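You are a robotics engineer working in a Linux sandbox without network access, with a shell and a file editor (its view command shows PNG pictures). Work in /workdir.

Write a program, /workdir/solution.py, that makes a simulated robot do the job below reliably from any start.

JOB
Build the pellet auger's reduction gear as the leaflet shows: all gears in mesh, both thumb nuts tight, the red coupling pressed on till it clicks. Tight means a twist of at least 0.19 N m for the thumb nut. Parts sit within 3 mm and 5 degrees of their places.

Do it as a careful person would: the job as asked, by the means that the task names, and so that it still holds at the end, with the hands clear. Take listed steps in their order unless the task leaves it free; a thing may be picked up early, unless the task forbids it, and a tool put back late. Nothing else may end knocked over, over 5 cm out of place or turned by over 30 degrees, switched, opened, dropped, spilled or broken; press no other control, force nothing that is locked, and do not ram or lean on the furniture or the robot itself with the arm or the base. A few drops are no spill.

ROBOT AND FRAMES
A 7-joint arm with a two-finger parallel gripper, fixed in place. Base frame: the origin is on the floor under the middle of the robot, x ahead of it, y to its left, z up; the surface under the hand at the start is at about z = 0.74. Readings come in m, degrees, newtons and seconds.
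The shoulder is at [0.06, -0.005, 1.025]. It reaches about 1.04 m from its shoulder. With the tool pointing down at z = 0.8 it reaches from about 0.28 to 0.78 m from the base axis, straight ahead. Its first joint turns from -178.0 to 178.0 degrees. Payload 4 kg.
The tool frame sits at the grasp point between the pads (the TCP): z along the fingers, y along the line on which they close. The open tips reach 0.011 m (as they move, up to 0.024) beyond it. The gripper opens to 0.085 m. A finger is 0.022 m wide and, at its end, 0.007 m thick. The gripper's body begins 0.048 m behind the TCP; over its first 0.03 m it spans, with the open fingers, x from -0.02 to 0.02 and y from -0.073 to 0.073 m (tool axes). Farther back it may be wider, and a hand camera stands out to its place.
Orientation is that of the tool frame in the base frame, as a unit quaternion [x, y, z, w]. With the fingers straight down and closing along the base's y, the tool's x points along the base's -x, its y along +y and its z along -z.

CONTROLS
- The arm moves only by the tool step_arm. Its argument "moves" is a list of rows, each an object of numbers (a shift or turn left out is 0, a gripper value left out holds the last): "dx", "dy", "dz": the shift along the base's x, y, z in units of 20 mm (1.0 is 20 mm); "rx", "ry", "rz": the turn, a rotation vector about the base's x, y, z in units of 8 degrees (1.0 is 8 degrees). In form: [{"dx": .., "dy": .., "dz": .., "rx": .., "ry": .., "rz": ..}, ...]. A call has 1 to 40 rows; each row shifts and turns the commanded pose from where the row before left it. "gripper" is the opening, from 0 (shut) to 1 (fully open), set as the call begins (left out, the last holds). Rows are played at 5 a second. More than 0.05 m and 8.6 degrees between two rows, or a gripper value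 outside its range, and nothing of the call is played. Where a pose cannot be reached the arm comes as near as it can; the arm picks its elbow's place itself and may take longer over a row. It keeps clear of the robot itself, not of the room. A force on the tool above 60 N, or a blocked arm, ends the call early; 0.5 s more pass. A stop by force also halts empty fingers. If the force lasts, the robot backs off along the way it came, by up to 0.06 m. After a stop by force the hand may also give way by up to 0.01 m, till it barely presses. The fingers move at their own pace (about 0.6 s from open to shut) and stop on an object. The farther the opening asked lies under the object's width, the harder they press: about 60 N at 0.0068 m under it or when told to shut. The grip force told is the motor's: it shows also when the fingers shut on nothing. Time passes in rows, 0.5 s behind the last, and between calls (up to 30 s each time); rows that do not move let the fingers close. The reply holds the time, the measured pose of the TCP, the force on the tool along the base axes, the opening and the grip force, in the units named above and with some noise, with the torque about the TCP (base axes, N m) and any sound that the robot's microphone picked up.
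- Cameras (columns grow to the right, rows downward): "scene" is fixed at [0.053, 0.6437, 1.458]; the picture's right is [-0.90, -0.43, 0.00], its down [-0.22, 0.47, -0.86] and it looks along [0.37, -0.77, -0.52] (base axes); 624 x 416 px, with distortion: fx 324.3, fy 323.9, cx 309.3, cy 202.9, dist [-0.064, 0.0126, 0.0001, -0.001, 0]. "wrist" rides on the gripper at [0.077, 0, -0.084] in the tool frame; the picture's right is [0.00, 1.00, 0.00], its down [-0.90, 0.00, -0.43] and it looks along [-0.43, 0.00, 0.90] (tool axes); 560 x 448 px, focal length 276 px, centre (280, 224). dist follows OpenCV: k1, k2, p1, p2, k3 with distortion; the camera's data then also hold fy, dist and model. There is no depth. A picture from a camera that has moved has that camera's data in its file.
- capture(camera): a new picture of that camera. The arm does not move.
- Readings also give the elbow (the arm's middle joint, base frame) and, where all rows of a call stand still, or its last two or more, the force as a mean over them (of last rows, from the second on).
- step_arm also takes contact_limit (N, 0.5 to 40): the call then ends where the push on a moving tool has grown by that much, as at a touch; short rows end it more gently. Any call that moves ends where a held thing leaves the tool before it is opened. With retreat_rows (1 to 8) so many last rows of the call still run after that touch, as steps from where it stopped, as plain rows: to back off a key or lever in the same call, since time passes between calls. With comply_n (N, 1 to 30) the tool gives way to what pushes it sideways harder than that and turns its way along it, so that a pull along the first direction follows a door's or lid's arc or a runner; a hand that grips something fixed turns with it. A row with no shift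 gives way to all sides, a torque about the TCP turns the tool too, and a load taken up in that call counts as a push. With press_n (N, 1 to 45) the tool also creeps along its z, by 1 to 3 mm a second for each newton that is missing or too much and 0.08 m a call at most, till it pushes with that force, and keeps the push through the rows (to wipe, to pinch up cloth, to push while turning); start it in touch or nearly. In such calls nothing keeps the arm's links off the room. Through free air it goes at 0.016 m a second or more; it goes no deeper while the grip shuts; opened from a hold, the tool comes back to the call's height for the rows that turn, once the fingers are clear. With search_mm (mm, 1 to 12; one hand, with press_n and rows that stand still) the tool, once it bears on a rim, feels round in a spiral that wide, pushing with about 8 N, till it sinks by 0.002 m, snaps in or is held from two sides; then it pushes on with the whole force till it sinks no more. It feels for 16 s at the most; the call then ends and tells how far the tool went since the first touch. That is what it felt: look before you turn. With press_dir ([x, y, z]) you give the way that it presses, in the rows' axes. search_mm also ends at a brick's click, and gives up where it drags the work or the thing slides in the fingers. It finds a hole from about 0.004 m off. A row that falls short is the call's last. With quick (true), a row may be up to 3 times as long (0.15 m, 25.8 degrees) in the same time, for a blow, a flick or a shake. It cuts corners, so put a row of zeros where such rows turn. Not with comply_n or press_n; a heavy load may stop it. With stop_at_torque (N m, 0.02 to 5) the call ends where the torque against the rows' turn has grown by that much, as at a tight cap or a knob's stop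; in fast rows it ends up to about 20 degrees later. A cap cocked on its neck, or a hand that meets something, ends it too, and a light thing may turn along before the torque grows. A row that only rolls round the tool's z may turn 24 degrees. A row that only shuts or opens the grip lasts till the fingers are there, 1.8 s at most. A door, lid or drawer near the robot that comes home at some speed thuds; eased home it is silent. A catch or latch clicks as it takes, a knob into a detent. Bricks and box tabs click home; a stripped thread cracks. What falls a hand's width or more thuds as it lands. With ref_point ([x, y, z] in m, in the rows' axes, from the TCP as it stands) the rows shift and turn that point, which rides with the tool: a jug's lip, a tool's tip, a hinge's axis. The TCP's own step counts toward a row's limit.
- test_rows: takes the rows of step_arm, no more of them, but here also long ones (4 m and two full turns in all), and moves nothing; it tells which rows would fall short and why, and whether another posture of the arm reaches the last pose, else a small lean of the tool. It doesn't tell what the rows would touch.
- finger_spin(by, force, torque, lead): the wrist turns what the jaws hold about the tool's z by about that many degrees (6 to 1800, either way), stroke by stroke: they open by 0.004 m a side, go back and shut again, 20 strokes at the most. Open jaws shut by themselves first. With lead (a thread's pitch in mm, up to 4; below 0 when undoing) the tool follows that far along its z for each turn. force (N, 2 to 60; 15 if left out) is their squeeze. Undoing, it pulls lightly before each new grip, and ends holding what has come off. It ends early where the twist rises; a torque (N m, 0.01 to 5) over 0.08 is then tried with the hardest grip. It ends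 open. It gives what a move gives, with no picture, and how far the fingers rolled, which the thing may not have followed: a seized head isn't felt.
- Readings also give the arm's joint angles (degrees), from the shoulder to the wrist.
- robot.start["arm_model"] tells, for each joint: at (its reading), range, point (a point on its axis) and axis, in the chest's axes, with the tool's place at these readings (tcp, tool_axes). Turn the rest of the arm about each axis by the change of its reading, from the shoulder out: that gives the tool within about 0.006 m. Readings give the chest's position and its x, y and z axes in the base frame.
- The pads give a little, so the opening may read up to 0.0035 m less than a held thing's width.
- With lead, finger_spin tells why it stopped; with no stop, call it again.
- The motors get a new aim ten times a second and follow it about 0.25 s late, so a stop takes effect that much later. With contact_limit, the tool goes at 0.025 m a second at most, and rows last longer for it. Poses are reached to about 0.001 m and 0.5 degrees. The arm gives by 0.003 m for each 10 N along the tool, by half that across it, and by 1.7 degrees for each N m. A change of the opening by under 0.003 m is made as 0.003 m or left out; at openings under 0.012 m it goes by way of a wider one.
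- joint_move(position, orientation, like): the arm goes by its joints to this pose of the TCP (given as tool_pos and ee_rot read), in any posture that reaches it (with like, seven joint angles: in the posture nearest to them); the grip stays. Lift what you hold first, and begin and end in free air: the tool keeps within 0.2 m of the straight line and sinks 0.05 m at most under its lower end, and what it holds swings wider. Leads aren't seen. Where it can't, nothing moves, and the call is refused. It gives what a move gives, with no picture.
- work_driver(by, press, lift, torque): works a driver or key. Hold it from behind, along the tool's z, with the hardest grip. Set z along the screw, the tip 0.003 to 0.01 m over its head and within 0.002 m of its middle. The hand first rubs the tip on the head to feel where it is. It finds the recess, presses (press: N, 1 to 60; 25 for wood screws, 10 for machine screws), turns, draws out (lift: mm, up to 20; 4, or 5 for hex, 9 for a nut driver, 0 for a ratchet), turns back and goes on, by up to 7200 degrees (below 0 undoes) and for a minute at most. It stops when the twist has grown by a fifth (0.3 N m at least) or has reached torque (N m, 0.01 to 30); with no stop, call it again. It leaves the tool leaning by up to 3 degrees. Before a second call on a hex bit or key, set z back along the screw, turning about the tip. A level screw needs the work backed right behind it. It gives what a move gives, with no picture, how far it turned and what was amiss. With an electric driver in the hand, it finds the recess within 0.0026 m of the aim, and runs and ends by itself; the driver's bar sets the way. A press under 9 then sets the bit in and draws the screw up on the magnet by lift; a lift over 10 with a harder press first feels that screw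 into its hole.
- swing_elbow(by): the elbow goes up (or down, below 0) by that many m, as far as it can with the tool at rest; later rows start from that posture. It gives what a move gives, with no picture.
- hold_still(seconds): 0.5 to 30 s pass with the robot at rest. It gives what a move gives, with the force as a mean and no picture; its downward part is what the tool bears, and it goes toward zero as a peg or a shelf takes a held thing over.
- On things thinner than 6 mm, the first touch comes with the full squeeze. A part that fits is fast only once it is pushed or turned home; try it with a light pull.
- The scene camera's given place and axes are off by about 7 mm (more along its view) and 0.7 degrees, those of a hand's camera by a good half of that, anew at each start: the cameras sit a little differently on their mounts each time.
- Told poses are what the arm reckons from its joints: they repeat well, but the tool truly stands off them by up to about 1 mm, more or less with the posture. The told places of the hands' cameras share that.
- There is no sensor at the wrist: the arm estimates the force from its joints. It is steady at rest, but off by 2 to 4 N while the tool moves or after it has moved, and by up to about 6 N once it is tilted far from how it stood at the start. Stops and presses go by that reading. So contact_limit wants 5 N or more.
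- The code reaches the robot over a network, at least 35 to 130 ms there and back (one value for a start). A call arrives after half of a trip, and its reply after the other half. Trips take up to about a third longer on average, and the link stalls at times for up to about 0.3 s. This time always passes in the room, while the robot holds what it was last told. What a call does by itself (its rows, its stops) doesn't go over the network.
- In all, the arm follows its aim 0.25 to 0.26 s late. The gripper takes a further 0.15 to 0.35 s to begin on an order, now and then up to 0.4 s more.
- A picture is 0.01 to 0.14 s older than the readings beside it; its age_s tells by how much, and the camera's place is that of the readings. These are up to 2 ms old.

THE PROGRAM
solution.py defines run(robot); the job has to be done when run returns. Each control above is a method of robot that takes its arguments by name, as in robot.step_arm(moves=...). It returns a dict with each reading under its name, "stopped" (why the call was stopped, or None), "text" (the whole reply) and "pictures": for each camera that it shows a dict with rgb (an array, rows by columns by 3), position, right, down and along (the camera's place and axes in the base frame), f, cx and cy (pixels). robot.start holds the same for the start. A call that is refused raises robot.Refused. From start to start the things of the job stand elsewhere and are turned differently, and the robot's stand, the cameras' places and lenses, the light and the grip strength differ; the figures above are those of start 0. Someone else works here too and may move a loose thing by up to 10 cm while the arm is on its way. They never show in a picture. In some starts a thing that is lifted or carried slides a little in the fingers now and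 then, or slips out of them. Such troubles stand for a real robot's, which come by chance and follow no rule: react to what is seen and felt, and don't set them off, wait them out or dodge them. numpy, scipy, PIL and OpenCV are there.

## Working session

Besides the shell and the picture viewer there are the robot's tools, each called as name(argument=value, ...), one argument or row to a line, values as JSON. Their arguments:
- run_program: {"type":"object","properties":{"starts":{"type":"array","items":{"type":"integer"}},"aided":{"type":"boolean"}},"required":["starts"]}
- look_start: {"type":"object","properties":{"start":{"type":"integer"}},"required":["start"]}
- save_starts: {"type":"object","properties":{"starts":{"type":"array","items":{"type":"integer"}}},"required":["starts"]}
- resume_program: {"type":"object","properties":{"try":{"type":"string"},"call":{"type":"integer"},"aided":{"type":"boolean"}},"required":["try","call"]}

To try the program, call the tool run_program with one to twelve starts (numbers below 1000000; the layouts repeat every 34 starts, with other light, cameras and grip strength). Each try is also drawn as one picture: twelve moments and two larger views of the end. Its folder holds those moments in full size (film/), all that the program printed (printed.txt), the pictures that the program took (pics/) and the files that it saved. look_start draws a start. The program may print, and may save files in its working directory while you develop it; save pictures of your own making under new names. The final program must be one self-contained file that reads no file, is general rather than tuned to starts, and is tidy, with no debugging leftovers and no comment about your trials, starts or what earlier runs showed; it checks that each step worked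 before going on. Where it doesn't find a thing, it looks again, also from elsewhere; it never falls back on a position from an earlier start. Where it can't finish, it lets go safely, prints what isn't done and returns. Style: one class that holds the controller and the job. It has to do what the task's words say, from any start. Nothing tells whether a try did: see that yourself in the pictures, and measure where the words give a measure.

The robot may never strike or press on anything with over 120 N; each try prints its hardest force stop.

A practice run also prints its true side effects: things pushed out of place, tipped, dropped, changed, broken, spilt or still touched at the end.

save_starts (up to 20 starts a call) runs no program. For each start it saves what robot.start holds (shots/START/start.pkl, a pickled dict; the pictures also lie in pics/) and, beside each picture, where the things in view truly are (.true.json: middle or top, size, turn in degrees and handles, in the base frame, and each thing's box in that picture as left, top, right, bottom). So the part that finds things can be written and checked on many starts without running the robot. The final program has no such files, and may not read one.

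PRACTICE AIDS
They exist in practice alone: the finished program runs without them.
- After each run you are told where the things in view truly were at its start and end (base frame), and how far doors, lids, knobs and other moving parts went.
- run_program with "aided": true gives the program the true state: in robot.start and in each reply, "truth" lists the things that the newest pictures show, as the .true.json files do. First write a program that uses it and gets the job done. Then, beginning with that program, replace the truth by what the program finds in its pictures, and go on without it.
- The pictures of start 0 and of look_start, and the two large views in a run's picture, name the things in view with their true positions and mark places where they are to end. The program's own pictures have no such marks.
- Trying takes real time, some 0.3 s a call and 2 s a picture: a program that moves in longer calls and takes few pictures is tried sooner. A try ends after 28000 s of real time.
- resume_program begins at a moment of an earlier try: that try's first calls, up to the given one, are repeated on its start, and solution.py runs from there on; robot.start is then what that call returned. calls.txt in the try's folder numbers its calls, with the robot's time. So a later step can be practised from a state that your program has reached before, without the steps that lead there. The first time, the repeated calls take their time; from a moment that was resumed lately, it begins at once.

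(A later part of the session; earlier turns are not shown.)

```bash
cd /workdir; cat geo.py kin.py collect.py ba.py mos.py show.sh; ls runs; ls start0/pics
```

```text
import numpy as np, cv2, pickle, json
def ray(c,u,v):
    f=c['f']; fy=c.get('fy',f)
    if 'dist' in c:
        K=np.array([[f,0,c['cx']],[0,fy,c['cy']],[0,0,1.]])
        x,y=cv2.undistortPoints(np.array([[[u,v]]],float),K,np.array(c['dist'],float))[0,0]
    else: x,y=(u-c['cx'])/f,(v-c['cy'])/fy
    d=x*np.array(c['right'])+y*np.array(c['down'])+np.array(c['along'])
    return np.array(c['position'],float),d
def onz(c,u,v,z):
    o,d=ray(c,u,v); return o+d*(z-o[2])/d[2]
def proj(c,P):
    P=np.asarray(P,float)-np.array(c['position'])
    x=P@np.array(c['right']);y=P@np.array(c['down']);z=P@np.array(c['along'])
    x=x/z;y=y/z
    if 'dist' in c:
        k1,k2,p1,p2,k3=c['dist']; r2=x*x+y*y; k=1+k1*r2+k2*r2*r2+k3*r2**3
        x,y=x*k+2*p1*x*y+p2*(r2+2*x*x), y*k+p1*(r2+2*y*y)+2*p2*x*y
    return np.stack([c['cx']+c['f']*x,c['cy']+c.get('fy',c['f'])*y],-1)
import numpy as np, pickle
from scipy.spatial.transform import Rotation as Rot
class Kin:
    def __init__(s,start):
        m=start['arm_model']; s.at=np.array(m['at']); s.pt=np.array(m['point'])+start['chest position']; s.ax=np.array(m['axis']); s.ax/=np.linalg.norm(s.ax,axis=1)[:,None]
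        s.tcp=np.array(m['tcp'])+start['chest position']; s.R0=np.array(m['tool_axes']).T; s.rng=np.array(m['range'])
    def fk(s,q):
        R=np.eye(3);t=np.zeros(3);P=[];A=[]
        for i in range(7):
            P.append(R@s.pt[i]+t);A.append(R@s.ax[i])
            Ri=Rot.from_rotvec(s.ax[i]*np.radians(q[i]-s.at[i])).as_matrix()
            t=t+R@(s.pt[i]-Ri@s.pt[i]);R=R@Ri
        return R@s.tcp+t,R@s.R0,np.array(P),np.array(A)
import sys,os,time; sys.path.insert(0,'/workdir')
from dev import *
def run(robot):
    A=Arm(robot); A.verbose=False; t0=time.time(); T=robot.start['truth']
    A.log.append(dict(robot.start,tag='start'))
    base=[t for t in T if t['name']=='gear base'][0]; b=np.array(base['centre'])
    az0=np.degrees(np.arctan2(b[1],b[0])); azs=lambda p:np.degrees(np.arctan2(p[1],p[0]-.06))
    def cam(rho,az,z,yaw,tilt):
        R=ori(yaw,tilt); return Rz(az)@[rho,0,0]+[0,0,z]-R@CAMP,R
    try:
        p,R=cam(.55,az0-50,1.125,az0-50,0)
        A.jm(p,R,like=[az0-50,20,0,90,0,70,0]); print(A.r['time'],A.q,time.time()-t0)
        for az in az0+np.arange(-50,51,25):
            A.go(*cam(.55,az,1.125,az,0),step=.048,ang=8.4,still=1); A.snap(tag='survey')
        for az in az0+np.arange(54,-55,-18):
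            A.go(*cam(.64,az,1.15,az,25),step=.048,ang=8.4,still=1); A.snap(tag='survey')
        print(A.r['time'],A.q,time.time()-t0)
        c=b[:2]*(1-.04/np.linalg.norm(b[:2])); a=azs(c)
        A.go([*c,1.04],ori(a))
        for yaw,tilt in ((-100,0),(-60,-15),(0,0),(60,20),(100,0)):
            R=ori(a+yaw,tilt); A.go(np.array([*c,.90]),R,ang=8.4,still=1); A.snap(tag='base')
        print(A.r['time'],A.q,time.time()-t0)
        rng=np.random.default_rng(int(abs(b[0]*1e4)))
        odd=[t for t in T if t['tilt']>0]; rest=[t for t in T if t['tilt']==0 and t['name']!='gear base']
        sel=odd+[rest[i] for i in rng.permutation(len(rest))[:max(2,5-len(odd))]]
        sel.sort(key=lambda t:-azs(t['centre']))
        for k,t in enumerate(sel):
            c=np.array(t['centre']); a=azs(c); r=np.hypot(c[0]-.06,c[1]); tilt=np.clip((r-.62)*150,0,30)
            R=ori(a,tilt); p=np.array([c[0],c[1],.76])-R[:,2]*.115-Rz(a)@[.02,0,0]
            for s in (-.07,.07):
                A.go(p+R[:,1]*s,R,step=.048,ang=8.4,still=1,gripper=(1,.45,.3)[k%3]); A.snap(tag='close')
                if A.r['stopped']: print(A.r['stopped'])
        print(A.r['time'],A.q,time.time()-t0)
    finally: A.save()
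from mos import *; from geo import *
from scipy.spatial.transform import Rotation as Rot
from scipy.optimize import least_squares
np.set_printoptions(precision=4,suppress=True,linewidth=160)
CAMP=np.array([0.077,0,-0.085]); CAMR=np.array([[0,1,0],[-0.9026,0,-0.4305],[-0.4305,0,0.9026]]).T
def pose(c):
    R=np.stack([c['right'],c['down'],c['along']],1); u,_,v=np.linalg.svd(R); return np.array(c['position']),u@v
def calib(cams,verbose=True):
    sift=cv2.SIFT_create(3000,contrastThreshold=0.015)
    m=np.zeros((448,560),np.uint8); m[:272]=255; m[:400,190:370]=255
    F=[sift.detectAndCompute(cv2.cvtColor(c['rgb'],cv2.COLOR_RGB2GRAY),m) for c in cams]
    P=[pose(c) for c in cams]; bf=cv2.BFMatcher(); rows=[]
    for i in range(len(cams)):
        for j in range(i):
            if not .03<np.linalg.norm(P[i][0]-P[j][0])<.25: continue
            for a,b in bf.knnMatch(F[i][1],F[j][1],k=2):
                if a.distance<.75*b.distance: rows.append((i,j,*F[i][0][a.queryIdx].pt,*F[j][0][a.trainIdx].pt))
    M=np.array(rows); I,J=M[:,0].astype(int),M[:,1].astype(int)
    Pp=np.array([p[0] for p in P]);PR=np.array([p[1] for p in P])
    def res(x,full=False):
        dR=Rot.from_rotvec(x[3:6]).as_matrix(); f=276.5+x[6]*1000; cx=280+x[7]*1000; cy=224+x[8]*1000
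        pos=Pp+PR@x[:3]; R=PR@dR
        def rays(k,uv):
            d=np.c_[(uv[:,0]-cx)/f,(uv[:,1]-cy)/f,np.ones(len(uv))]; d=np.einsum('nij,nj->ni',R[k],d); return d/np.linalg.norm(d,axis=1)[:,None]
        a=rays(I,M[:,2:4]);b=rays(J,M[:,4:6]);t=pos[J]-pos[I]
        n=np.cross(a,b);nn=np.linalg.norm(n,axis=1)+1e-9
        s=np.einsum('ni,ni->n',np.cross(t,b),n)/nn**2
        e=np.einsum('ni,ni->n',t,n)/np.sqrt(np.linalg.norm(np.cross(t,a),axis=1)**2+np.linalg.norm(np.cross(t,b),axis=1)**2)*f
        return (e,pos[I]+s[:,None]*a) if full else e
    e,X=res(np.zeros(9),True); ok=(abs(e)<8)&(X[:,2]>.72)&(X[:,2]<.9); M=M[ok];I=I[ok];J=J[ok]
    for free in ([0,1,2,3,4,5],[0,1,2,3,4,5,6,7,8]):
        def g(y):
            x=np.zeros(9);x[free]=y;return np.r_[res(x),y/.004*.3]
        y=least_squares(g,np.zeros(len(free)),loss='soft_l1',f_scale=1.,x_scale=.001).x
        s=least_squares(g,y,loss='cauchy',f_scale=.4,x_scale=.001); x=np.zeros(9);x[free]=s.x
        e,X=res(x,True)
        if verbose: print(len(e),'x mm',x[:3]*1e3,'deg',np.degrees(x[3:6]),x[6:]*1000,'med',np.median(abs(e)),'tool',CAMR@x[:3]*1e3, 'sd',np.sqrt(np.diag(np.linalg.inv(s.jac.T@s.jac)))*.4*1e3)
        if len(free)==6: out=x.copy(); h,b=np.histogram(X[abs(e)<.5,2],np.arange(.73,.765,.001)); print(list(zip(np.round(b,3).tolist(),h.tolist())))
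    return out
def fix(c,x):
    p,R=pose(c); c=dict(c); c['position']=p+R@x[:3]; R=R@Rot.from_rotvec(x[3:6]).as_matrix(); c['right'],c['down'],c['along']=R.T; return c
if __name__=='__main__':
    L=load(6); cams=[r['pictures']['wrist'] for r in L]
    x=calib([cams[1]]+cams[6:]); np.save('tmp/x6.npy',x)
    calib([cams[1]]+cams[6:13])
import sys,pickle,numpy as np,cv2
def mosaic(ims,cols,out,scale=1):
    h=max(i.shape[0] for i in ims);w=max(i.shape[1] for i in ims)
    rows=(len(ims)+cols-1)//cols
    M=np.zeros((rows*h,cols*w,3),np.uint8)
    for k,im in enumerate(ims): M[k//cols*h:k//cols*h+im.shape[0],k%cols*w:k%cols*w+im.shape[1]]=im
    if scale!=1: M=cv2.resize(M,None,fx=scale,fy=scale,interpolation=cv2.INTER_CUBIC)
    cv2.imwrite(out,M[...,::-1])
def load(run):
    import glob
    return pickle.load(open(glob.glob(f'/workdir/runs/{int(run):03d}_*/log.pkl')[0],'rb'))
if __name__=='__main__':
    L=load(sys.argv[1]); idx=eval(sys.argv[2]); cols=int(sys.argv[3]); sc=float(sys.argv[4]) if len(sys.argv)>4 else 1
    ims=[]
    for i in idx:
        p=L[i]['pictures']; im=(p.get('wrist') or p['scene'])['rgb'].copy()
        if len(sys.argv)>5: x0,y0,x1,y1=eval(sys.argv[5]); im=im[y0:y1,x0:x1].copy()
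        cv2.putText(im,f"{i} {L[i].get('tag','')}",(2,12),0,.4,(0,255,255),1); ims.append(im)
    mosaic(ims,cols,'/workdir/tmp/a.png',sc)
#!/bin/bash
cat /workdir/runs/$(printf %03d $1)_*/printed.txt | cut -c1-${2:-260}
003_start2
004_start2
005_start2
006_start2
007_start2
008_start2
009_start0
009_start12
009_start16
009_start21
009_start24
009_start28
009_start3
009_start33
009_start5
009_start9
000_scene.json
000_scene.png
000_wrist.json
000_wrist.png
```

```bash
cd /workdir; cat > mos.py <<'E'
import sys,pickle,numpy as np,cv2,glob
def mosaic(ims,cols,out='/workdir/tmp/a.png',scale=1):
    h=max(i.shape[0] for i in ims);w=max(i.shape[1] for i in ims)
    rows=(len(ims)+cols-1)//cols
    M=np.zeros((rows*h,cols*w,3),np.uint8)
    for k,im in enumerate(ims): M[k//cols*h:k//cols*h+im.shape[0],k%cols*w:k%cols*w+im.shape[1]]=im
    if scale!=1: M=cv2.resize(M,None,fx=scale,fy=scale,interpolation=cv2.INTER_CUBIC if scale>1 else cv2.INTER_AREA)
    cv2.imwrite(out,M[...,::-1])
def rundir(run):
    run=str(run)
    if '_' in run:
        a,b=run.split('_'); return f'/workdir/runs/{int(a):03d}_start{b}'
    return sorted(glob.glob(f'/workdir/runs/{int(run):03d}_*'))[0]
def load(run): return pickle.load(open(rundir(run)+'/log.pkl','rb'))
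if __name__=='__main__':
    L=load(sys.argv[1]); idx=eval(sys.argv[2]); cols=int(sys.argv[3]); sc=float(sys.argv[4]) if len(sys.argv)>4 else 1
    ims=[]
    for i in idx:
        p=L[i]['pictures']; im=(p.get('wrist') or p['scene'])['rgb'].copy()
        if len(sys.argv)>5: x0,y0,x1,y1=eval(sys.argv[5]); im=im[y0:y1,x0:x1].copy()
        cv2.putText(im,f"{i} {L[i].get('tag','')}",(2,12),0,.4,(0,255,255),1); ims.append(im)
    mosaic(ims,cols,scale=sc)
E
python3 mos.py 9_0 "range(1,13)" 3 1; df -h . | tail -1; nproc; free -m
```

```text
/dev/vda        252G  2.0G   80G   3% /
2
               total        used        free      shared  buff/cache   available
Mem:            3984         328        3635          13         240        3656
Swap:              0           0           0
```

View /workdir/tmp/a.png

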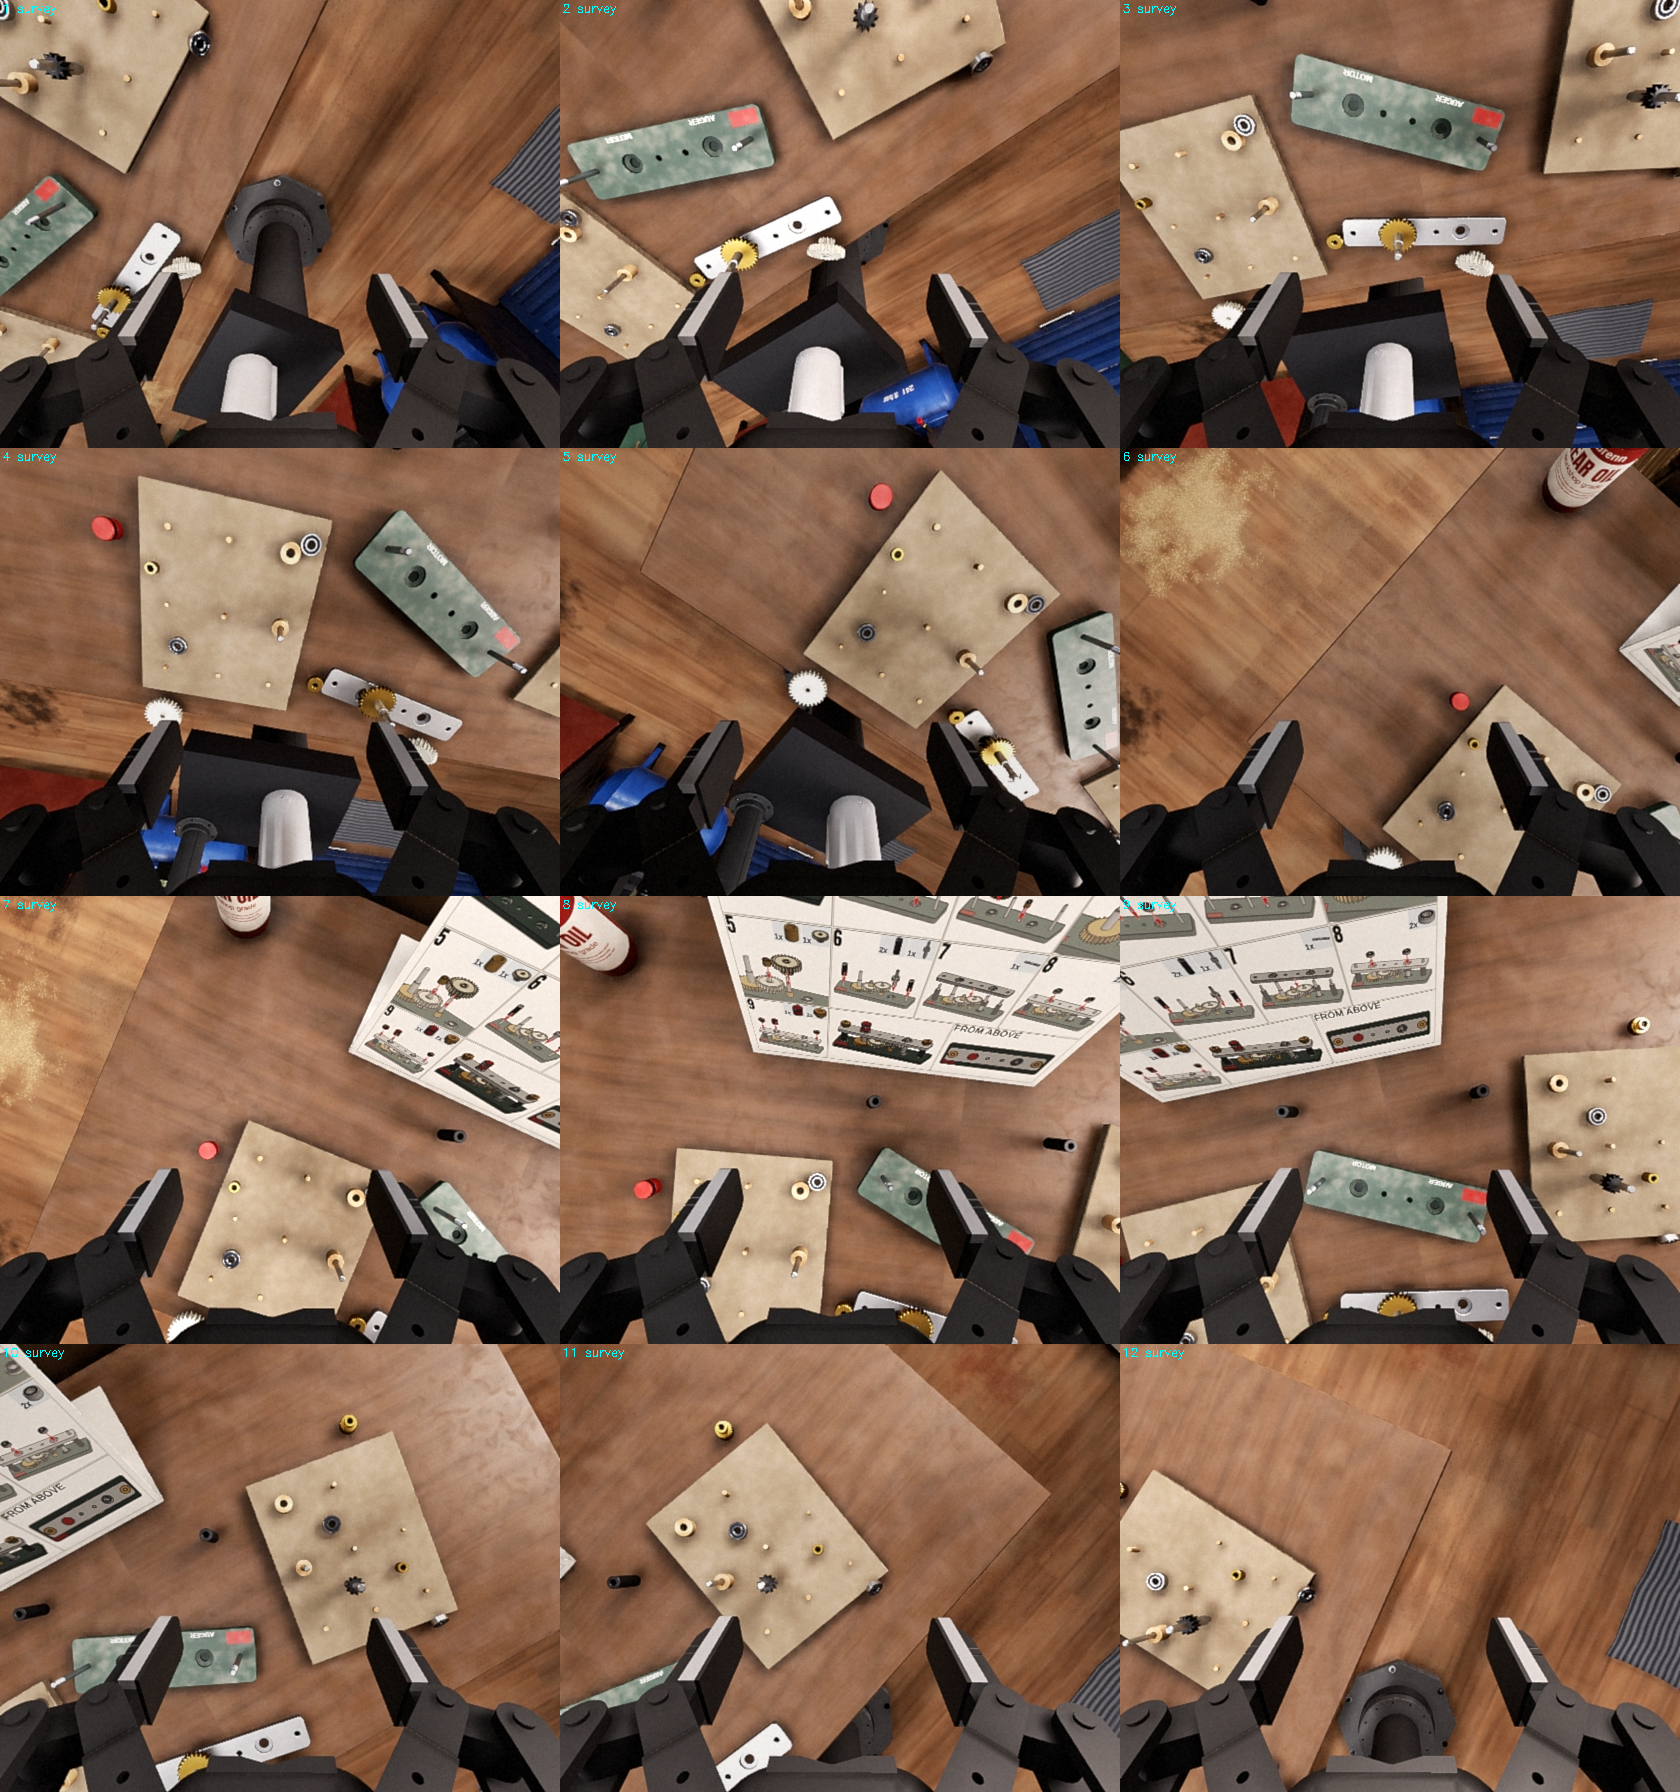

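```bash
cd /workdir; python3 mos.py 9_0 "[13,15,17]+list(range(18,27))" 3 1; python3 - <<'E'
from mos import *
L=load('9_0')
for t in L[0]['truth']: print({k:v for k,v in t.items() if k!='box'})
E
```

```text
{'name': 'gear base', 'centre': [0.509, -0.117, 0.779], 'size': [0.264, 0.08, 0.079], 'yaw': 64.0, 'tilt': 0, 'foot_top_z': [0.74, 0.819]}
{'name': 'sealed bearing', 'centre': [0.542, 0.076, 0.756], 'size': [0.026, 0.026, 0.008], 'yaw': -140.0, 'tilt': 0, 'foot_top_z': [0.752, 0.76]}
{'name': 'sealed bearing', 'centre': [0.373, 0.229, 0.756], 'size': [0.026, 0.026, 0.008], 'yaw': 58.0, 'tilt': 0, 'foot_top_z': [0.752, 0.76]}
{'name': 'axle pin', 'centre': [0.433, 0.091, 0.78], 'size': [0.008, 0.008, 0.057], 'yaw': -89.0, 'tilt': 0, 'foot_top_z': [0.752, 0.809]}
{'name': 'double gear', 'centre': [0.251, 0.244, 0.753], 'size': [0.057, 0.058, 0.027], 'yaw': -24.0, 'tilt': 0, 'foot_top_z': [0.74, 0.767]}
{'name': 'short spacer', 'centre': [0.473, 0.266, 0.758], 'size': [0.015, 0.014, 0.013], 'yaw': 179.0, 'tilt': 0, 'foot_top_z': [0.752, 0.765]}
{'name': 'long spacer', 'centre': [0.665, 0.008, 0.76], 'size': [0.018, 0.017, 0.041], 'yaw': 94.0, 'tilt': 0, 'foot_top_z': [0.74, 0.781]}
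{'name': 'sealed bearing', 'centre': [0.357, -0.494, 0.752], 'size': [0.026, 0.026, 0.008], 'yaw': 17.0, 'tilt': 50, 'foot_top_z': [0.737, 0.767]}
{'name': 'sealed bearing', 'centre': [0.56, -0.426, 0.756], 'size': [0.026, 0.026, 0.008], 'yaw': -28.0, 'tilt': 0, 'foot_top_z': [0.752, 0.76]}
{'name': 'axle pin', 'centre': [0.526, -0.358, 0.78], 'size': [0.008, 0.008, 0.057], 'yaw': -99.0, 'tilt': 0, 'foot_top_z': [0.752, 0.809]}
{'name': 'double gear', 'centre': [0.272, -0.192, 0.758], 'size': [0.057, 0.058, 0.027], 'yaw': -140.0, 'tilt': 42, 'foot_top_z': [0.726, 0.79]}
{'name': 'short spacer', 'centre': [0.455, -0.482, 0.758], 'size': [0.015, 0.014, 0.013], 'yaw': -22.0, 'tilt': 0, 'foot_top_z': [0.752, 0.765]}
{'name': 'long spacer', 'centre': [0.632, -0.265, 0.76], 'size': [0.018, 0.017, 0.041], 'yaw': -117.0, 'tilt': 0, 'foot_top_z': [0.74, 0.781]}
{'name': 'brass gear wheel', 'centre': [0.349, -0.082, 0.788], 'size': [0.057, 0.058, 0.077], 'yaw': -121.0, 'tilt': 0, 'foot_top_z': [0.75, 0.827]}
{'name': 'motor pinion', 'centre': [0.473, -0.404, 0.787], 'size': [0.025, 0.025, 0.07], 'yaw': -100.0, 'tilt': 0, 'foot_top_z': [0.752, 0.823]}
{'name': 'bearing plate', 'centre': [0.337, -0.12, 0.745], 'size': [0.25, 0.046, 0.01], 'yaw': -101.0, 'tilt': 0, 'foot_top_z': [0.74, 0.75]}
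```

View /workdir/tmp/a.png

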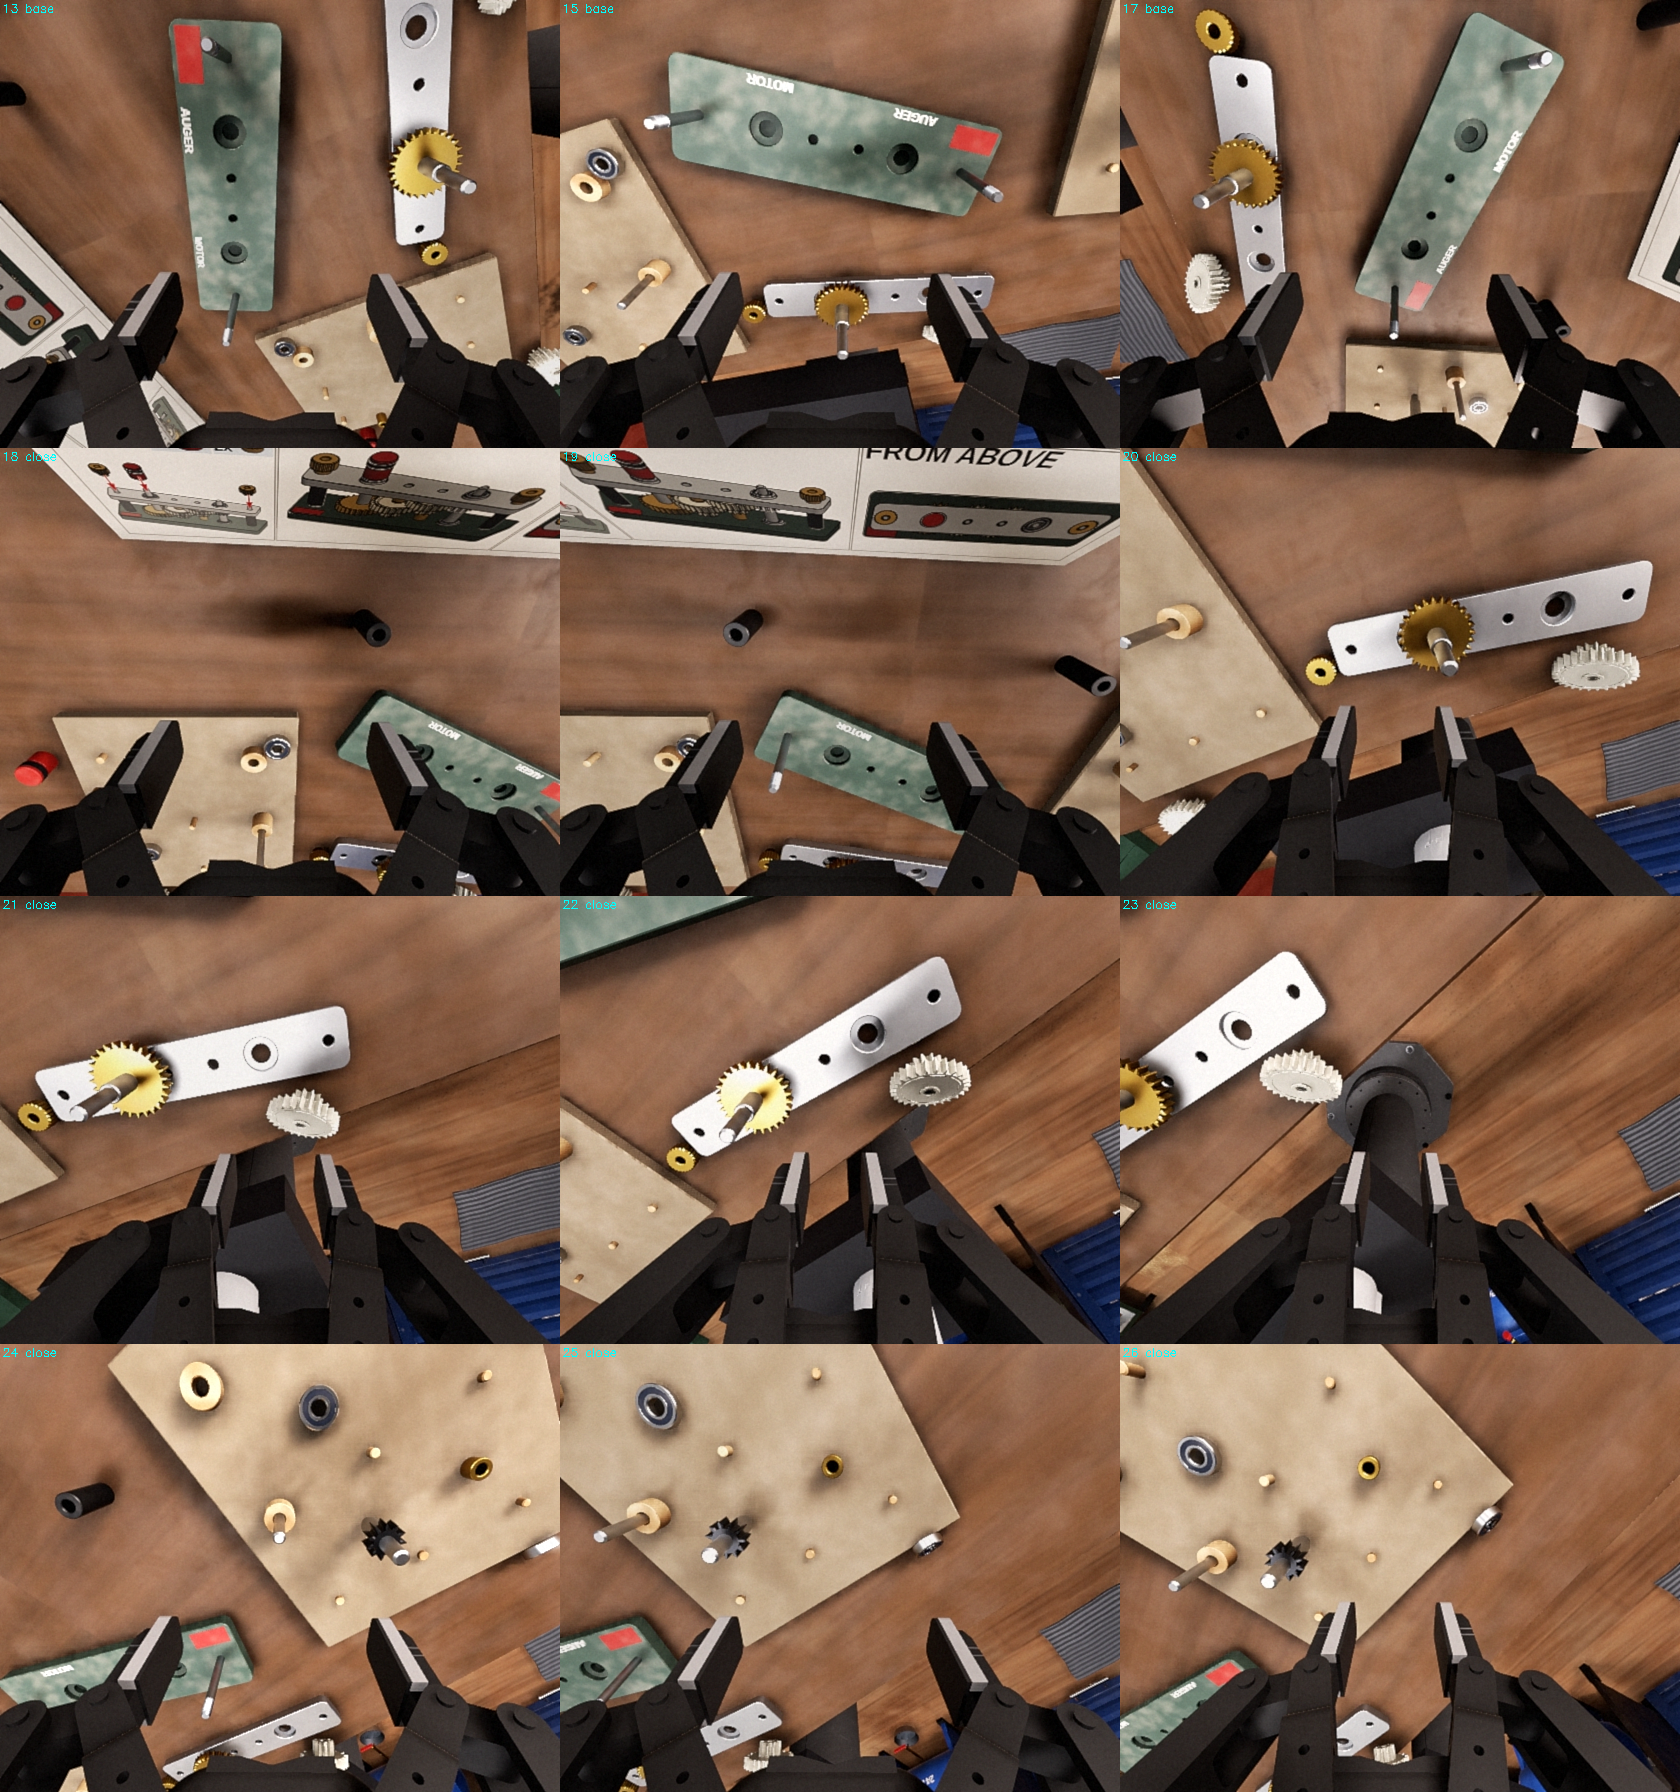

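```bash
cd /workdir; ls runs/008_start2 runs/007_start2; cat runs/008_start2/calls.txt | tail -50 | cut -c1-150; ./show.sh 8 220 | tail -30; python3 - <<'E'
from mos import *
L=load(8)
for t in L[-1].get('truth',[]): print({k:v for k,v in t.items() if k not in('box','size')})
import pickle,json,glob
print(glob.glob('shots/2/*/*'))
T=json.load(open(glob.glob('shots/2/pics/*scene.true.json')[0]))
for t in (T if isinstance(T,list) else T['things']): print({k:v for k,v in t.items() if k not in('box','size')})
E
```

```text
runs/007_start2:
calls.txt
film
film.png
log.pkl
pics
printed.txt
solution.py

runs/008_start2:
calls.txt
film
film.png
log.pkl
pics
printed.txt
solution.py
95 187.7 s step_arm
96 189.2 s step_arm
97 190.3 s step_arm
98 191.9 s step_arm
99 193.0 s step_arm
100 193.1 s capture
101 196.0 s step_arm
102 197.4 s step_arm
103 197.4 s capture
104 199.9 s step_arm
105 201.1 s step_arm
106 202.5 s step_arm
107 202.5 s capture
108 203.6 s step_arm
109 206.6 s step_arm
110 207.9 s step_arm
111 209.3 s step_arm
112 210.4 s step_arm
113 212.0 s step_arm
114 213.9 s step_arm
115 214.0 s capture
116 217.1 s step_arm
117 219.0 s step_arm
118 219.0 s capture
119 221.4 s step_arm
120 221.5 s capture
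121 222.6 s step_arm
122 222.7 s capture
123 224.0 s step_arm
124 224.1 s capture
125 225.1 s step_arm
126 229.2 s step_arm
127 230.0 s step_arm
128 233.3 s step_arm
129 233.4 s capture
130 234.5 s step_arm
131 234.6 s capture
132 236.6 s step_arm
133 238.5 s step_arm
134 239.7 s step_arm
135 241.0 s step_arm
136 242.2 s step_arm
137 243.9 s step_arm
138 245.1 s step_arm
139 245.4 s capture
140 249.6 s step_arm
141 250.7 s step_arm
142 250.8 s capture
143 252.9 s step_arm
144 253.0 s capture
grip t 201.1 p [0.5336, 0.0764, 0.8053] e [  0.   -0.4 -13.9] [-0.1 -0.2 -0.1] F [0.8, -0.9, 1.7] T [0.05, 0.18, 0.24] w 0.0241 0.0 q7 -79.8 mean force: [0.77, -0.87, 1.68]
dz t 202.5 p [0.5334, 0.0771, 0.846] e [-0.2  0.3 26.8] [-0.1 -0.2 -0.1] F [1.0, -2.0, -0.3] T [0.21, 0.22, 0.1] w 0.0241 0.1 q7 -81.8 
up t 203.6 p [0.533, 0.0769, 0.8996] e [-0.4 -0.2 -0.4] [-0.   0.   0.2] F [0.4, -0.1, 0.5] T [0.05, 0.1, 0.12] w 0.0241 0.0 q7 -84.3 
over t 206.6 p [0.6276, 0.1881, 0.8991] e [ 0.6  0.1 -0.9] [-0.2  0.   0.1] F [-1.7, 0.0, 1.2] T [-0.22, -0.16, 0.12] w 0.0273 0.0 q7 -15.3 
near t 207.9 p [0.6262, 0.1886, 0.7797] e [-0.8  0.6 -0.5] [-0.1  0.  -0.1] F [1.5, -1.5, 0.5] T [0.13, 0.21, 0.1] w 0.0273 0.1 q7 -15.0 
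down t 209.3 p [0.6275, 0.188, 0.7692] e [0.5 0.  1. ] [-0.1  0.  -0.1] F [0.0, -0.9, 0.7] T [0.08, 0.0, 0.26] w 0.0273 0.1 q7 -14.8 
grip t 210.4 p [0.6276, 0.1885, 0.7692] e [0.6 0.5 1. ] [ 0.2  0.1 -0.1] F [0.7, -1.1, 1.9] T [0.0, 0.09, 0.23] w 0.0147 55.8 q7 -14.6 mean force: [0.46, -1.0, 1.41]
lift t 212.0 p [0.6271, 0.1877, 0.7897] e [ 0.1 -0.3 21.5] [ 0.2  0.1 -0.1] F [-0.2, -0.5, -0.1] T [0.06, -0.03, 0.13] w 0.0147 56.1 q7 -14.7 
lifted t 213.9 p [0.6275, 0.188, 0.8987] e [ 0.5  0.  -1.3] [-0.1  0.2  0. ] F [1.4, -1.2, 0.4] T [0.08, 0.21, 0.26] w 0.0147 55.0 q7 -15.5 
over t 217.1 p [0.5338, 0.0765, 0.8994] e [ 0.2 -0.3 -0.6] [-0.3  0.3  0.2] F [0.4, -1.3, 0.3] T [0.19, 0.21, 0.14] w 0.0147 55.5 q7 -85.1 
go t 219.0 p [0.5337, 0.0776, 0.8356] e [0.1 0.8 1.4] [ 0.2 -0.2 -0.3] F [0.7, -1.7, 1.1] T [0.1, 0.11, 0.1] w 0.0147 55.8 q7 -81.2 
touch t 221.4 p [0.5337, 0.0767, 0.8174] e [  0.1  -0.1 -16.8] [ 0.2 -0.2 -0.3] F [-0.4, -0.6, 0.6] T [-0.02, -0.05, 0.36] w 0.0147 55.6 q7 -80.2 
grip t 222.6 p [0.5336, 0.0767, 0.8174] e [  0.   -0.1 -16.8] [ 0.2 -0.2 -0.3] F [-0.3, -0.6, 0.8] T [-0.01, -0.05, 0.33] w 0.0234 0.0 q7 -80.2 mean force: [-0.43, -0.65, 0.79]
dz t 224.0 p [0.5332, 0.0775, 0.8578] e [-0.4  0.7 23.6] [ 0.2 -0.3 -0.3] F [1.0, 0.4, 0.1] T [-0.17, 0.25, 0.01] w 0.0234 0.0 q7 -82.2 
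up t 225.1 p [0.5332, 0.0769, 0.9003] e [ 0.  -0.6  0.3] [0. 0. 0.] F [0.2, -0.5, -1.2] T [0.0, -0.06, 0.02] w 0.0234 0.0 q7 -84.2 
over t 229.2 p [0.3355, 0.414, 0.8999] e [-0.5  0.  -0.1] [-0.2 -0.2  0.2] F [1.8, -1.4, -0.1] T [0.16, 0.24, 0.15] w 0.0234 0.2 q7 -11.2 
go t 230.0 p [0.3356, 0.4136, 0.9001] e [ 0.1 -0.4  0.1] [ 0.1  0.2 -0.1] F [1.7, -1.3, 0.0] T [0.13, 0.2, 0.14] w 0.0234 0.0 q7 -11.2 
go t 233.3 p [0.2888, 0.4451, 0.8345] e [-0.5 -0.   0. ] [-0.1 -0.   0.1] F [0.5, -1.4, 0.6] T [0.12, 0.02, 0.27] w 0.0851 0.0 q7 52.9 
go t 234.5 p [0.2824, 0.4498, 0.8324] e [ 0.3 -0.1  0.7] [-0.1  0.  -0.4] F [-0.2, -1.9, 0.2] T [0.12, -0.11, 0.07] w 0.0851 0.1 q7 42.6 
go t 236.6 p [0.2824, 0.4495, 0.8997] e [ 0.  -0.3 -0.3] [ 0.2 -0.1 -0. ] F [0.9, -1.6, 0.3] T [0.05, 0.14, -0.06] w 0.0851 0.2 q7 25.2 
over t 238.5 p [0.3362, 0.4146, 0.8996] e [ 0.2  0.6 -0.4] [ 0.  -0.1  0.1] F [0.3, -1.8, 0.4] T [0.09, 0.06, 0.13] w 0.0304 0.1 q7 -11.3 
near t 239.7 p [0.3358, 0.4131, 0.8281] e [-0.2 -0.9 -0.2] [-0.  -0.3  0.3] F [0.1, -0.2, 0.0] T [-0.07, 0.0, 0.22] w 0.0304 0.1 q7 -12.3 
down t 241.0 p [0.3362, 0.4141, 0.8169] e [0.2 0.1 0.6] [-0.4  0.2 -0.2] F [1.3, -0.7, 0.6] T [0.16, 0.18, 0.21] w 0.0304 0.0 q7 -12.6 
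grip t 242.2 p [0.3364, 0.4139, 0.8168] e [ 0.4 -0.1  0.5] [-0.1  0.5 -0.2] F [1.7, -0.9, 0.7] T [0.08, 0.2, 0.2] w 0.0095 55.8 q7 -12.2 mean force: [1.32, -0.79, 0.76]
lift t 243.9 p [0.3364, 0.4139, 0.8371] e [ 0.4 -0.1 20.8] [ 0.   0.5 -0.2] F [-0.5, -1.5, -3.1] T [0.12, -0.06, -0.01] w 0.0095 55.3 q7 -11.9 
lifted t 245.1 p [0.3356, 0.4141, 0.9004] e [-0.4  0.1  0.4] [-0.2 -0.2 -0.2] F [1.4, -0.6, 0.3] T [0.09, 0.25, 0.07] w 0.0 44.6 q7 -11.8 stopped in row 2: the held thing left the tool; the commanded pose is now the meas
over t 249.6 p [0.5354, 0.1527, 0.9003] e [-0.7 -0.8  0.3] [-0.  -0.2 -0.3] F [0.5, -1.2, 0.5] T [0.06, 0.27, 0.1] w 0.0 44.8 q7 -94.6 
go t 250.7 p [0.5359, 0.1537, 0.8386] e [-0.2  0.2  0.3] [-0.1 -0.2 -0.1] F [0.2, -1.6, 0.4] T [0.08, 0.22, 0.12] w 0.0 45.0 q7 -92.3 
touch t 252.9 p [0.5365, 0.1539, 0.8222] e [  0.4   0.4 -16.1] [-0.1 -0.2 -0.1] F [0.7, -1.7, -0.2] T [0.13, 0.16, 0.23] w 0.0 44.4 q7 -91.7 
119.58734464645386
{'name': 'gear base', 'centre': [0.535, 0.096, 0.779], 'yaw': -92.0, 'tilt': 0, 'foot_top_z': [0.74, 0.819]}
{'name': 'sealed bearing', 'centre': [0.421, 0.025, 0.752], 'yaw': 124.0, 'tilt': 49, 'foot_top_z': [0.735, 0.768]}
{'name': 'sealed bearing', 'centre': [0.537, 0.154, 0.755], 'yaw': -43.0, 'tilt': 0, 'foot_top_z': [0.751, 0.759]}
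{'name': 'axle pin', 'centre': [0.535, 0.116, 0.774], 'yaw': -173.0, 'tilt': 0, 'foot_top_z': [0.746, 0.803]}
{'name': 'double gear', 'centre': [0.451, 0.531, 0.753], 'yaw': -28.0, 'tilt': 0, 'foot_top_z': [0.74, 0.767]}
{'name': 'short spacer', 'centre': [0.534, 0.077, 0.763], 'yaw': -113.0, 'tilt': 0, 'foot_top_z': [0.756, 0.769]}
{'name': 'long spacer', 'centre': [0.407, 0.255, 0.772], 'yaw': -123.0, 'tilt': 0, 'foot_top_z': [0.752, 0.793]}
{'name': 'sealed bearing', 'centre': [0.373, 0.137, 0.754], 'yaw': 131.0, 'tilt': 0, 'foot_top_z': [0.75, 0.758]}
{'name': 'sealed bearing', 'centre': [0.533, 0.039, 0.756], 'yaw': 76.0, 'tilt': 1, 'foot_top_z': [0.752, 0.76]}
{'name': 'axle pin', 'centre': [0.534, 0.077, 0.774], 'yaw': 179.0, 'tilt': 0, 'foot_top_z': [0.746, 0.803]}
{'name': 'double gear', 'centre': [0.649, 0.035, 0.753], 'yaw': -42.0, 'tilt': 0, 'foot_top_z': [0.74, 0.767]}
{'name': 'short spacer', 'centre': [0.597, -0.106, 0.746], 'yaw': -64.0, 'tilt': 0, 'foot_top_z': [0.74, 0.753]}
{'name': 'long spacer', 'centre': [0.522, -0.395, 0.76], 'yaw': -9.0, 'tilt': 0, 'foot_top_z': [0.74, 0.781]}
{'name': 'brass gear wheel', 'centre': [0.323, 0.417, 0.777], 'yaw': 147.0, 'tilt': 21, 'foot_top_z': [0.728, 0.827]}
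{'name': 'motor pinion', 'centre': [0.489, -0.422, 0.753], 'yaw': -177.0, 'tilt': 90, 'foot_top_z': [0.735, 0.77]}
{'name': 'bearing plate', 'centre': [0.395, 0.07, 0.745], 'yaw': -90.0, 'tilt': 0, 'foot_top_z': [0.74, 0.75]}
['shots/2/pics/000_wrist.true.json', 'shots/2/pics/000_scene.png', 'shots/2/pics/000_wrist.json', 'shots/2/pics/000_scene.json', 'shots/2/pics/000_scene.true.json', 'shots/2/pics/000_wrist.png']
{'name': 'gear base', 'centre': [0.535, 0.096, 0.779], 'yaw': -92.0, 'tilt': 0, 'foot_top_z': [0.74, 0.819]}
{'name': 'sealed bearing', 'centre': [0.421, 0.025, 0.752], 'yaw': 124.0, 'tilt': 49, 'foot_top_z': [0.735, 0.768]}
{'name': 'sealed bearing', 'centre': [0.457, 0.268, 0.756], 'yaw': 50.0, 'tilt': 0, 'foot_top_z': [0.752, 0.76]}
{'name': 'axle pin', 'centre': [0.52, 0.287, 0.78], 'yaw': -90.0, 'tilt': 0, 'foot_top_z': [0.752, 0.809]}
{'name': 'double gear', 'centre': [0.451, 0.531, 0.753], 'yaw': -28.0, 'tilt': 0, 'foot_top_z': [0.74, 0.767]}
{'name': 'short spacer', 'centre': [0.627, 0.188, 0.746], 'yaw': -19.0, 'tilt': 0, 'foot_top_z': [0.74, 0.753]}
{'name': 'long spacer', 'centre': [0.407, 0.255, 0.772], 'yaw': -123.0, 'tilt': 0, 'foot_top_z': [0.752, 0.793]}
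{'name': 'sealed bearing', 'centre': [0.373, 0.137, 0.754], 'yaw': 131.0, 'tilt': 0, 'foot_top_z': [0.75, 0.758]}
{'name': 'sealed bearing', 'centre': [0.348, -0.095, 0.744], 'yaw': 168.0, 'tilt': 0, 'foot_top_z': [0.74, 0.748]}
{'name': 'axle pin', 'centre': [0.509, -0.193, 0.78], 'yaw': -89.0, 'tilt': 0, 'foot_top_z': [0.752, 0.809]}
{'name': 'double gear', 'centre': [0.649, 0.035, 0.753], 'yaw': -42.0, 'tilt': 0, 'foot_top_z': [0.74, 0.767]}
{'name': 'short spacer', 'centre': [0.597, -0.106, 0.746], 'yaw': -64.0, 'tilt': 0, 'foot_top_z': [0.74, 0.753]}
{'name': 'long spacer', 'centre': [0.522, -0.395, 0.76], 'yaw': -9.0, 'tilt': 0, 'foot_top_z': [0.74, 0.781]}
{'name': 'brass gear wheel', 'centre': [0.336, 0.414, 0.778], 'yaw': 143.0, 'tilt': 0, 'foot_top_z': [0.74, 0.817]}
{'name': 'motor pinion', 'centre': [0.489, -0.422, 0.753], 'yaw': -177.0, 'tilt': 90, 'foot_top_z': [0.735, 0.77]}
{'name': 'bearing plate', 'centre': [0.395, 0.07, 0.745], 'yaw': -90.0, 'tilt': 0, 'foot_top_z': [0.74, 0.75]}
```

```bash
cd /workdir; cat runs/008_start2/solution.py; ./show.sh 8 200 | head -16; python3 - <<'E'
from mos import *
import collections
for s in (0,3,5):
    L=load(f'9_{s}')
    print(s,[len(r.get('truth',[])) for r in L])
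    print(collections.Counter(t['name'] for r in L for t in r.get('truth',[])))
E
```

```text
import sys,os,time; sys.path.insert(0,'/workdir')
from exp import *
def touch(A,d,tag='touch'):
    A.dz(-d,int(np.ceil(d/.002)),tag,contact_limit=5)
def run(robot):
    A=Arm(robot); t0=time.time()
    def side(xy,z,tag):
        # oblique look at a standing part
        az=np.degrees(np.arctan2(xy[1],xy[0]-.06))
        A.go([*A.p[:2],SAFE],A.R)
        for t in (-10,-25):
            R=ori(az+90,t); A.go(np.array([*xy,z])+R@[.0,0,-.035]+Rz(az+90)@[.05,0,0],R,still=1,gripper=1); A.snap(tag=tag)
        A.go([*A.p[:2],SAFE],ori(az+45))
    try:
        pick(A,[.348,-.095],.744,.026,0)
        over(A,bp(.0575,0),-92)
        A.go(bp(.0575,.756+tip(.026)+.004+.004),still=1); A.snap(tag='pre')
        touch(A,.012)
        A.call('search',moves=[{'dz':0}]*2,press_n=8,search_mm=3)
        A.grip(.034); A.dz(.03); A.snap(tag='after')
        pick(A,[.509,-.193],.809-.022,.008,0,pre=.02)
        over(A,bp(.0192,0),-92)
        A.go(bp(.0192,.756+.035+tip(.008)+.004),still=1); A.snap(tag='pre')
        touch(A,.02)
        A.grip(.024); A.dz(.04); A.snap(tag='after')
        # short spacer
        pick(A,[.627,.188],.744,.0145,0)
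        over(A,bp(.0192,0),-92)
        A.go(bp(.0192,.803+.004+tip(.0145)+.003),still=1); A.snap(tag='pre')
        touch(A,.018); A.snap(tag='in')
        A.grip(.024); A.snap(tag='rel'); A.dz(.04); A.snap(tag='after')
        # wheel
        over(A,[.336,.414],50); side([.336,.414],.80,'wheel')
        pick(A,[.336,.414],.817-.025,.010,50,pre=.02)
        over(A,bp(-.0575,0),-92)
        A.go(bp(-.0575,.759+.052+tip(.01)+.003),still=1); A.snap(tag='pre')
        touch(A,.016); A.snap(tag='in')
    finally: A.save(); print(time.time()-t0)
up t 146.0 p [0.5329, 0.1193, 0.8998] e [ 0.1  0.9 -0.2] [0. 0. 0.] F [-0.5, -1.0, 0.1] T [0.0, -0.09, 0.1] w 0.0245 0.0 q7 -89.7 
over t 149.1 p [0.3486, -0.096, 0.9003] e [ 0.6 -1.   0.3] [ 0.1 -0.1  0.2] F [0.9, -0.9, -0.2] T [0.05, 0.29, 0.19] w 0.0385 0.0 q7 23.8 
near t 150.6 p [0.3471, -0.0952, 0.7789] e [-0.9 -0.2 -0.8] [0.  0.1 0. ] F [1.0, -1.1, 1.0] T [0.1, 0.34, 0.29] w 0.0385 0.1 q7 31.0 
down t 152.0 p [0.3481, -0.0944, 0.7681] e [0.1 0.6 0.4] [0.1 0.1 0. ] F [0.8, -1.2, 0.3] T [0.13, 0.16, 0.29] w 0.0385 0.0 q7 31.3 
grip t 153.3 p [0.3481, -0.0944, 0.7682] e [0.1 0.6 0.5] [0.1 0.1 0. ] F [1.1, -1.0, 0.1] T [0.1, 0.22, 0.23] w 0.0252 55.7 q7 31.3 mean force: [0.99, -1.1, 0.27]
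lift t 154.9 p [0.3482, -0.0943, 0.7887] e [ 0.2  0.7 21. ] [0.  0.1 0. ] F [1.3, -0.7, -0.9] T [-0.07, 0.31, 0.0] w 0.0252 55.9 q7 30.2 
lifted t 156.3 p [0.3477, -0.0959, 0.8994] e [-0.3 -0.9 -0.6] [ 0.1 -0.1  0. ] F [-0.3, -1.8, -0.4] T [0.23, -0.03, 0.03] w 0.0252 55.8 q7 23.6 
over t 159.3 p [0.5329, 0.0391, 0.9] e [0.6 0.6 0. ] [-0.2  0.3 -0.1] F [0.7, -0.6, -0.2] T [-0.03, 0.2, 0.2] w 0.0252 55.6 q7 -79.8 
go t 160.7 p [0.5316, 0.0385, 0.7882] e [-0.7 -0.   0.5] [ 0.2 -0.2 -0.1] F [-0.1, -1.6, 0.2] T [0.1, -0.03, 0.13] w 0.0252 55.7 q7 -73.7 
touch t 162.3 p [0.5322, 0.0384, 0.7831] e [-0.1 -0.1 -4.6] [ 0.2 -0.2  0.1] F [0.0, -0.1, 1.0] T [0.04, -0.06, 0.28] w 0.0252 56.1 q7 -73.4 stopped in row 5: the force on the tool changed by as much 
search t 179.5 p [0.5327, 0.0385, 0.7802] e [ 0.4 -0.  -7.5] [-0.4 -0.1  1.7] F [3.3, 4.1, 6.7] T [0.04, 0.01, 0.17] w 0.0252 55.9 q7 -72.6 mean force: [-0.67, 0.9, 8.66] | the tool went since the fir
grip t 181.1 p [0.5326, 0.0384, 0.7801] e [ 0.3 -0.1 -7.6] [-0.4 -0.1  1.7] F [0.5, 0.5, 0.9] T [-0.11, 0.14, 0.08] w 0.0339 0.1 q7 -72.7 mean force: [0.61, 0.69, 1.05]
dz t 182.2 p [0.5301, 0.0357, 0.8063] e [-2.2 -2.8 18.6] [-0.6  0.3  0.7] F [-0.8, -0.1, -0.7] T [-0.02, 0.04, 0.07] w 0.0339 0.1 q7 -74.7 
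up t 183.4 p [0.5297, 0.0358, 0.9005] e [-0.4  0.1  0.5] [-0.1 -0.1  0. ] F [-0.5, -0.5, -0.3] T [-0.01, 0.03, 0.1] w 0.0339 0.1 q7 -79.2 
over t 186.5 p [0.5094, -0.1929, 0.8995] e [ 0.4  0.1 -0.5] [0.  0.  0.2] F [1.2, -0.5, -0.5] T [0.05, 0.23, 0.03] w 0.028 0.2 q7 27.9 
near t 187.7 p [0.5089, -0.1937, 0.8234] e [-0.1 -0.7  0.2] [0.  0.  0.2] F [-0.4, -0.1, 0.7] T [0.02, -0.01, 0.05] w 0.028 0.2 q7 28.8 
0 [16, 16, 16, 16, 16, 16, 16, 16, 16, 16, 16, 16, 16, 16, 16, 16, 16, 16, 16, 16, 16, 16, 16, 16, 16, 16, 16, 16]
Counter({'sealed bearing': 95, 'double gear': 56, 'long spacer': 56, 'axle pin': 40, 'short spacer': 38, 'thumb nut': 36, 'gear base': 28, 'brass gear wheel': 28, 'motor pinion': 28, 'bearing plate': 28, 'drive coupling': 15})
3 [16, 16, 16, 16, 16, 16, 16, 16, 16, 16, 16, 16, 16, 16, 16, 16, 16, 16, 16, 16, 16, 16, 16, 16, 16, 16, 16, 16]
Counter({'sealed bearing': 112, 'axle pin': 56, 'double gear': 56, 'short spacer': 56, 'long spacer': 56, 'gear base': 28, 'brass gear wheel': 28, 'motor pinion': 28, 'bearing plate': 28})
5 [16, 16, 16, 16, 16, 16, 16, 16, 16, 16, 16, 16, 16, 16, 16, 16, 16, 16, 16, 16, 16, 16, 16, 16, 16, 16, 16, 16]
Counter({'sealed bearing': 112, 'axle pin': 56, 'double gear': 56, 'short spacer': 56, 'long spacer': 56, 'gear base': 28, 'brass gear wheel': 28, 'motor pinion': 28, 'bearing plate': 28})
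```

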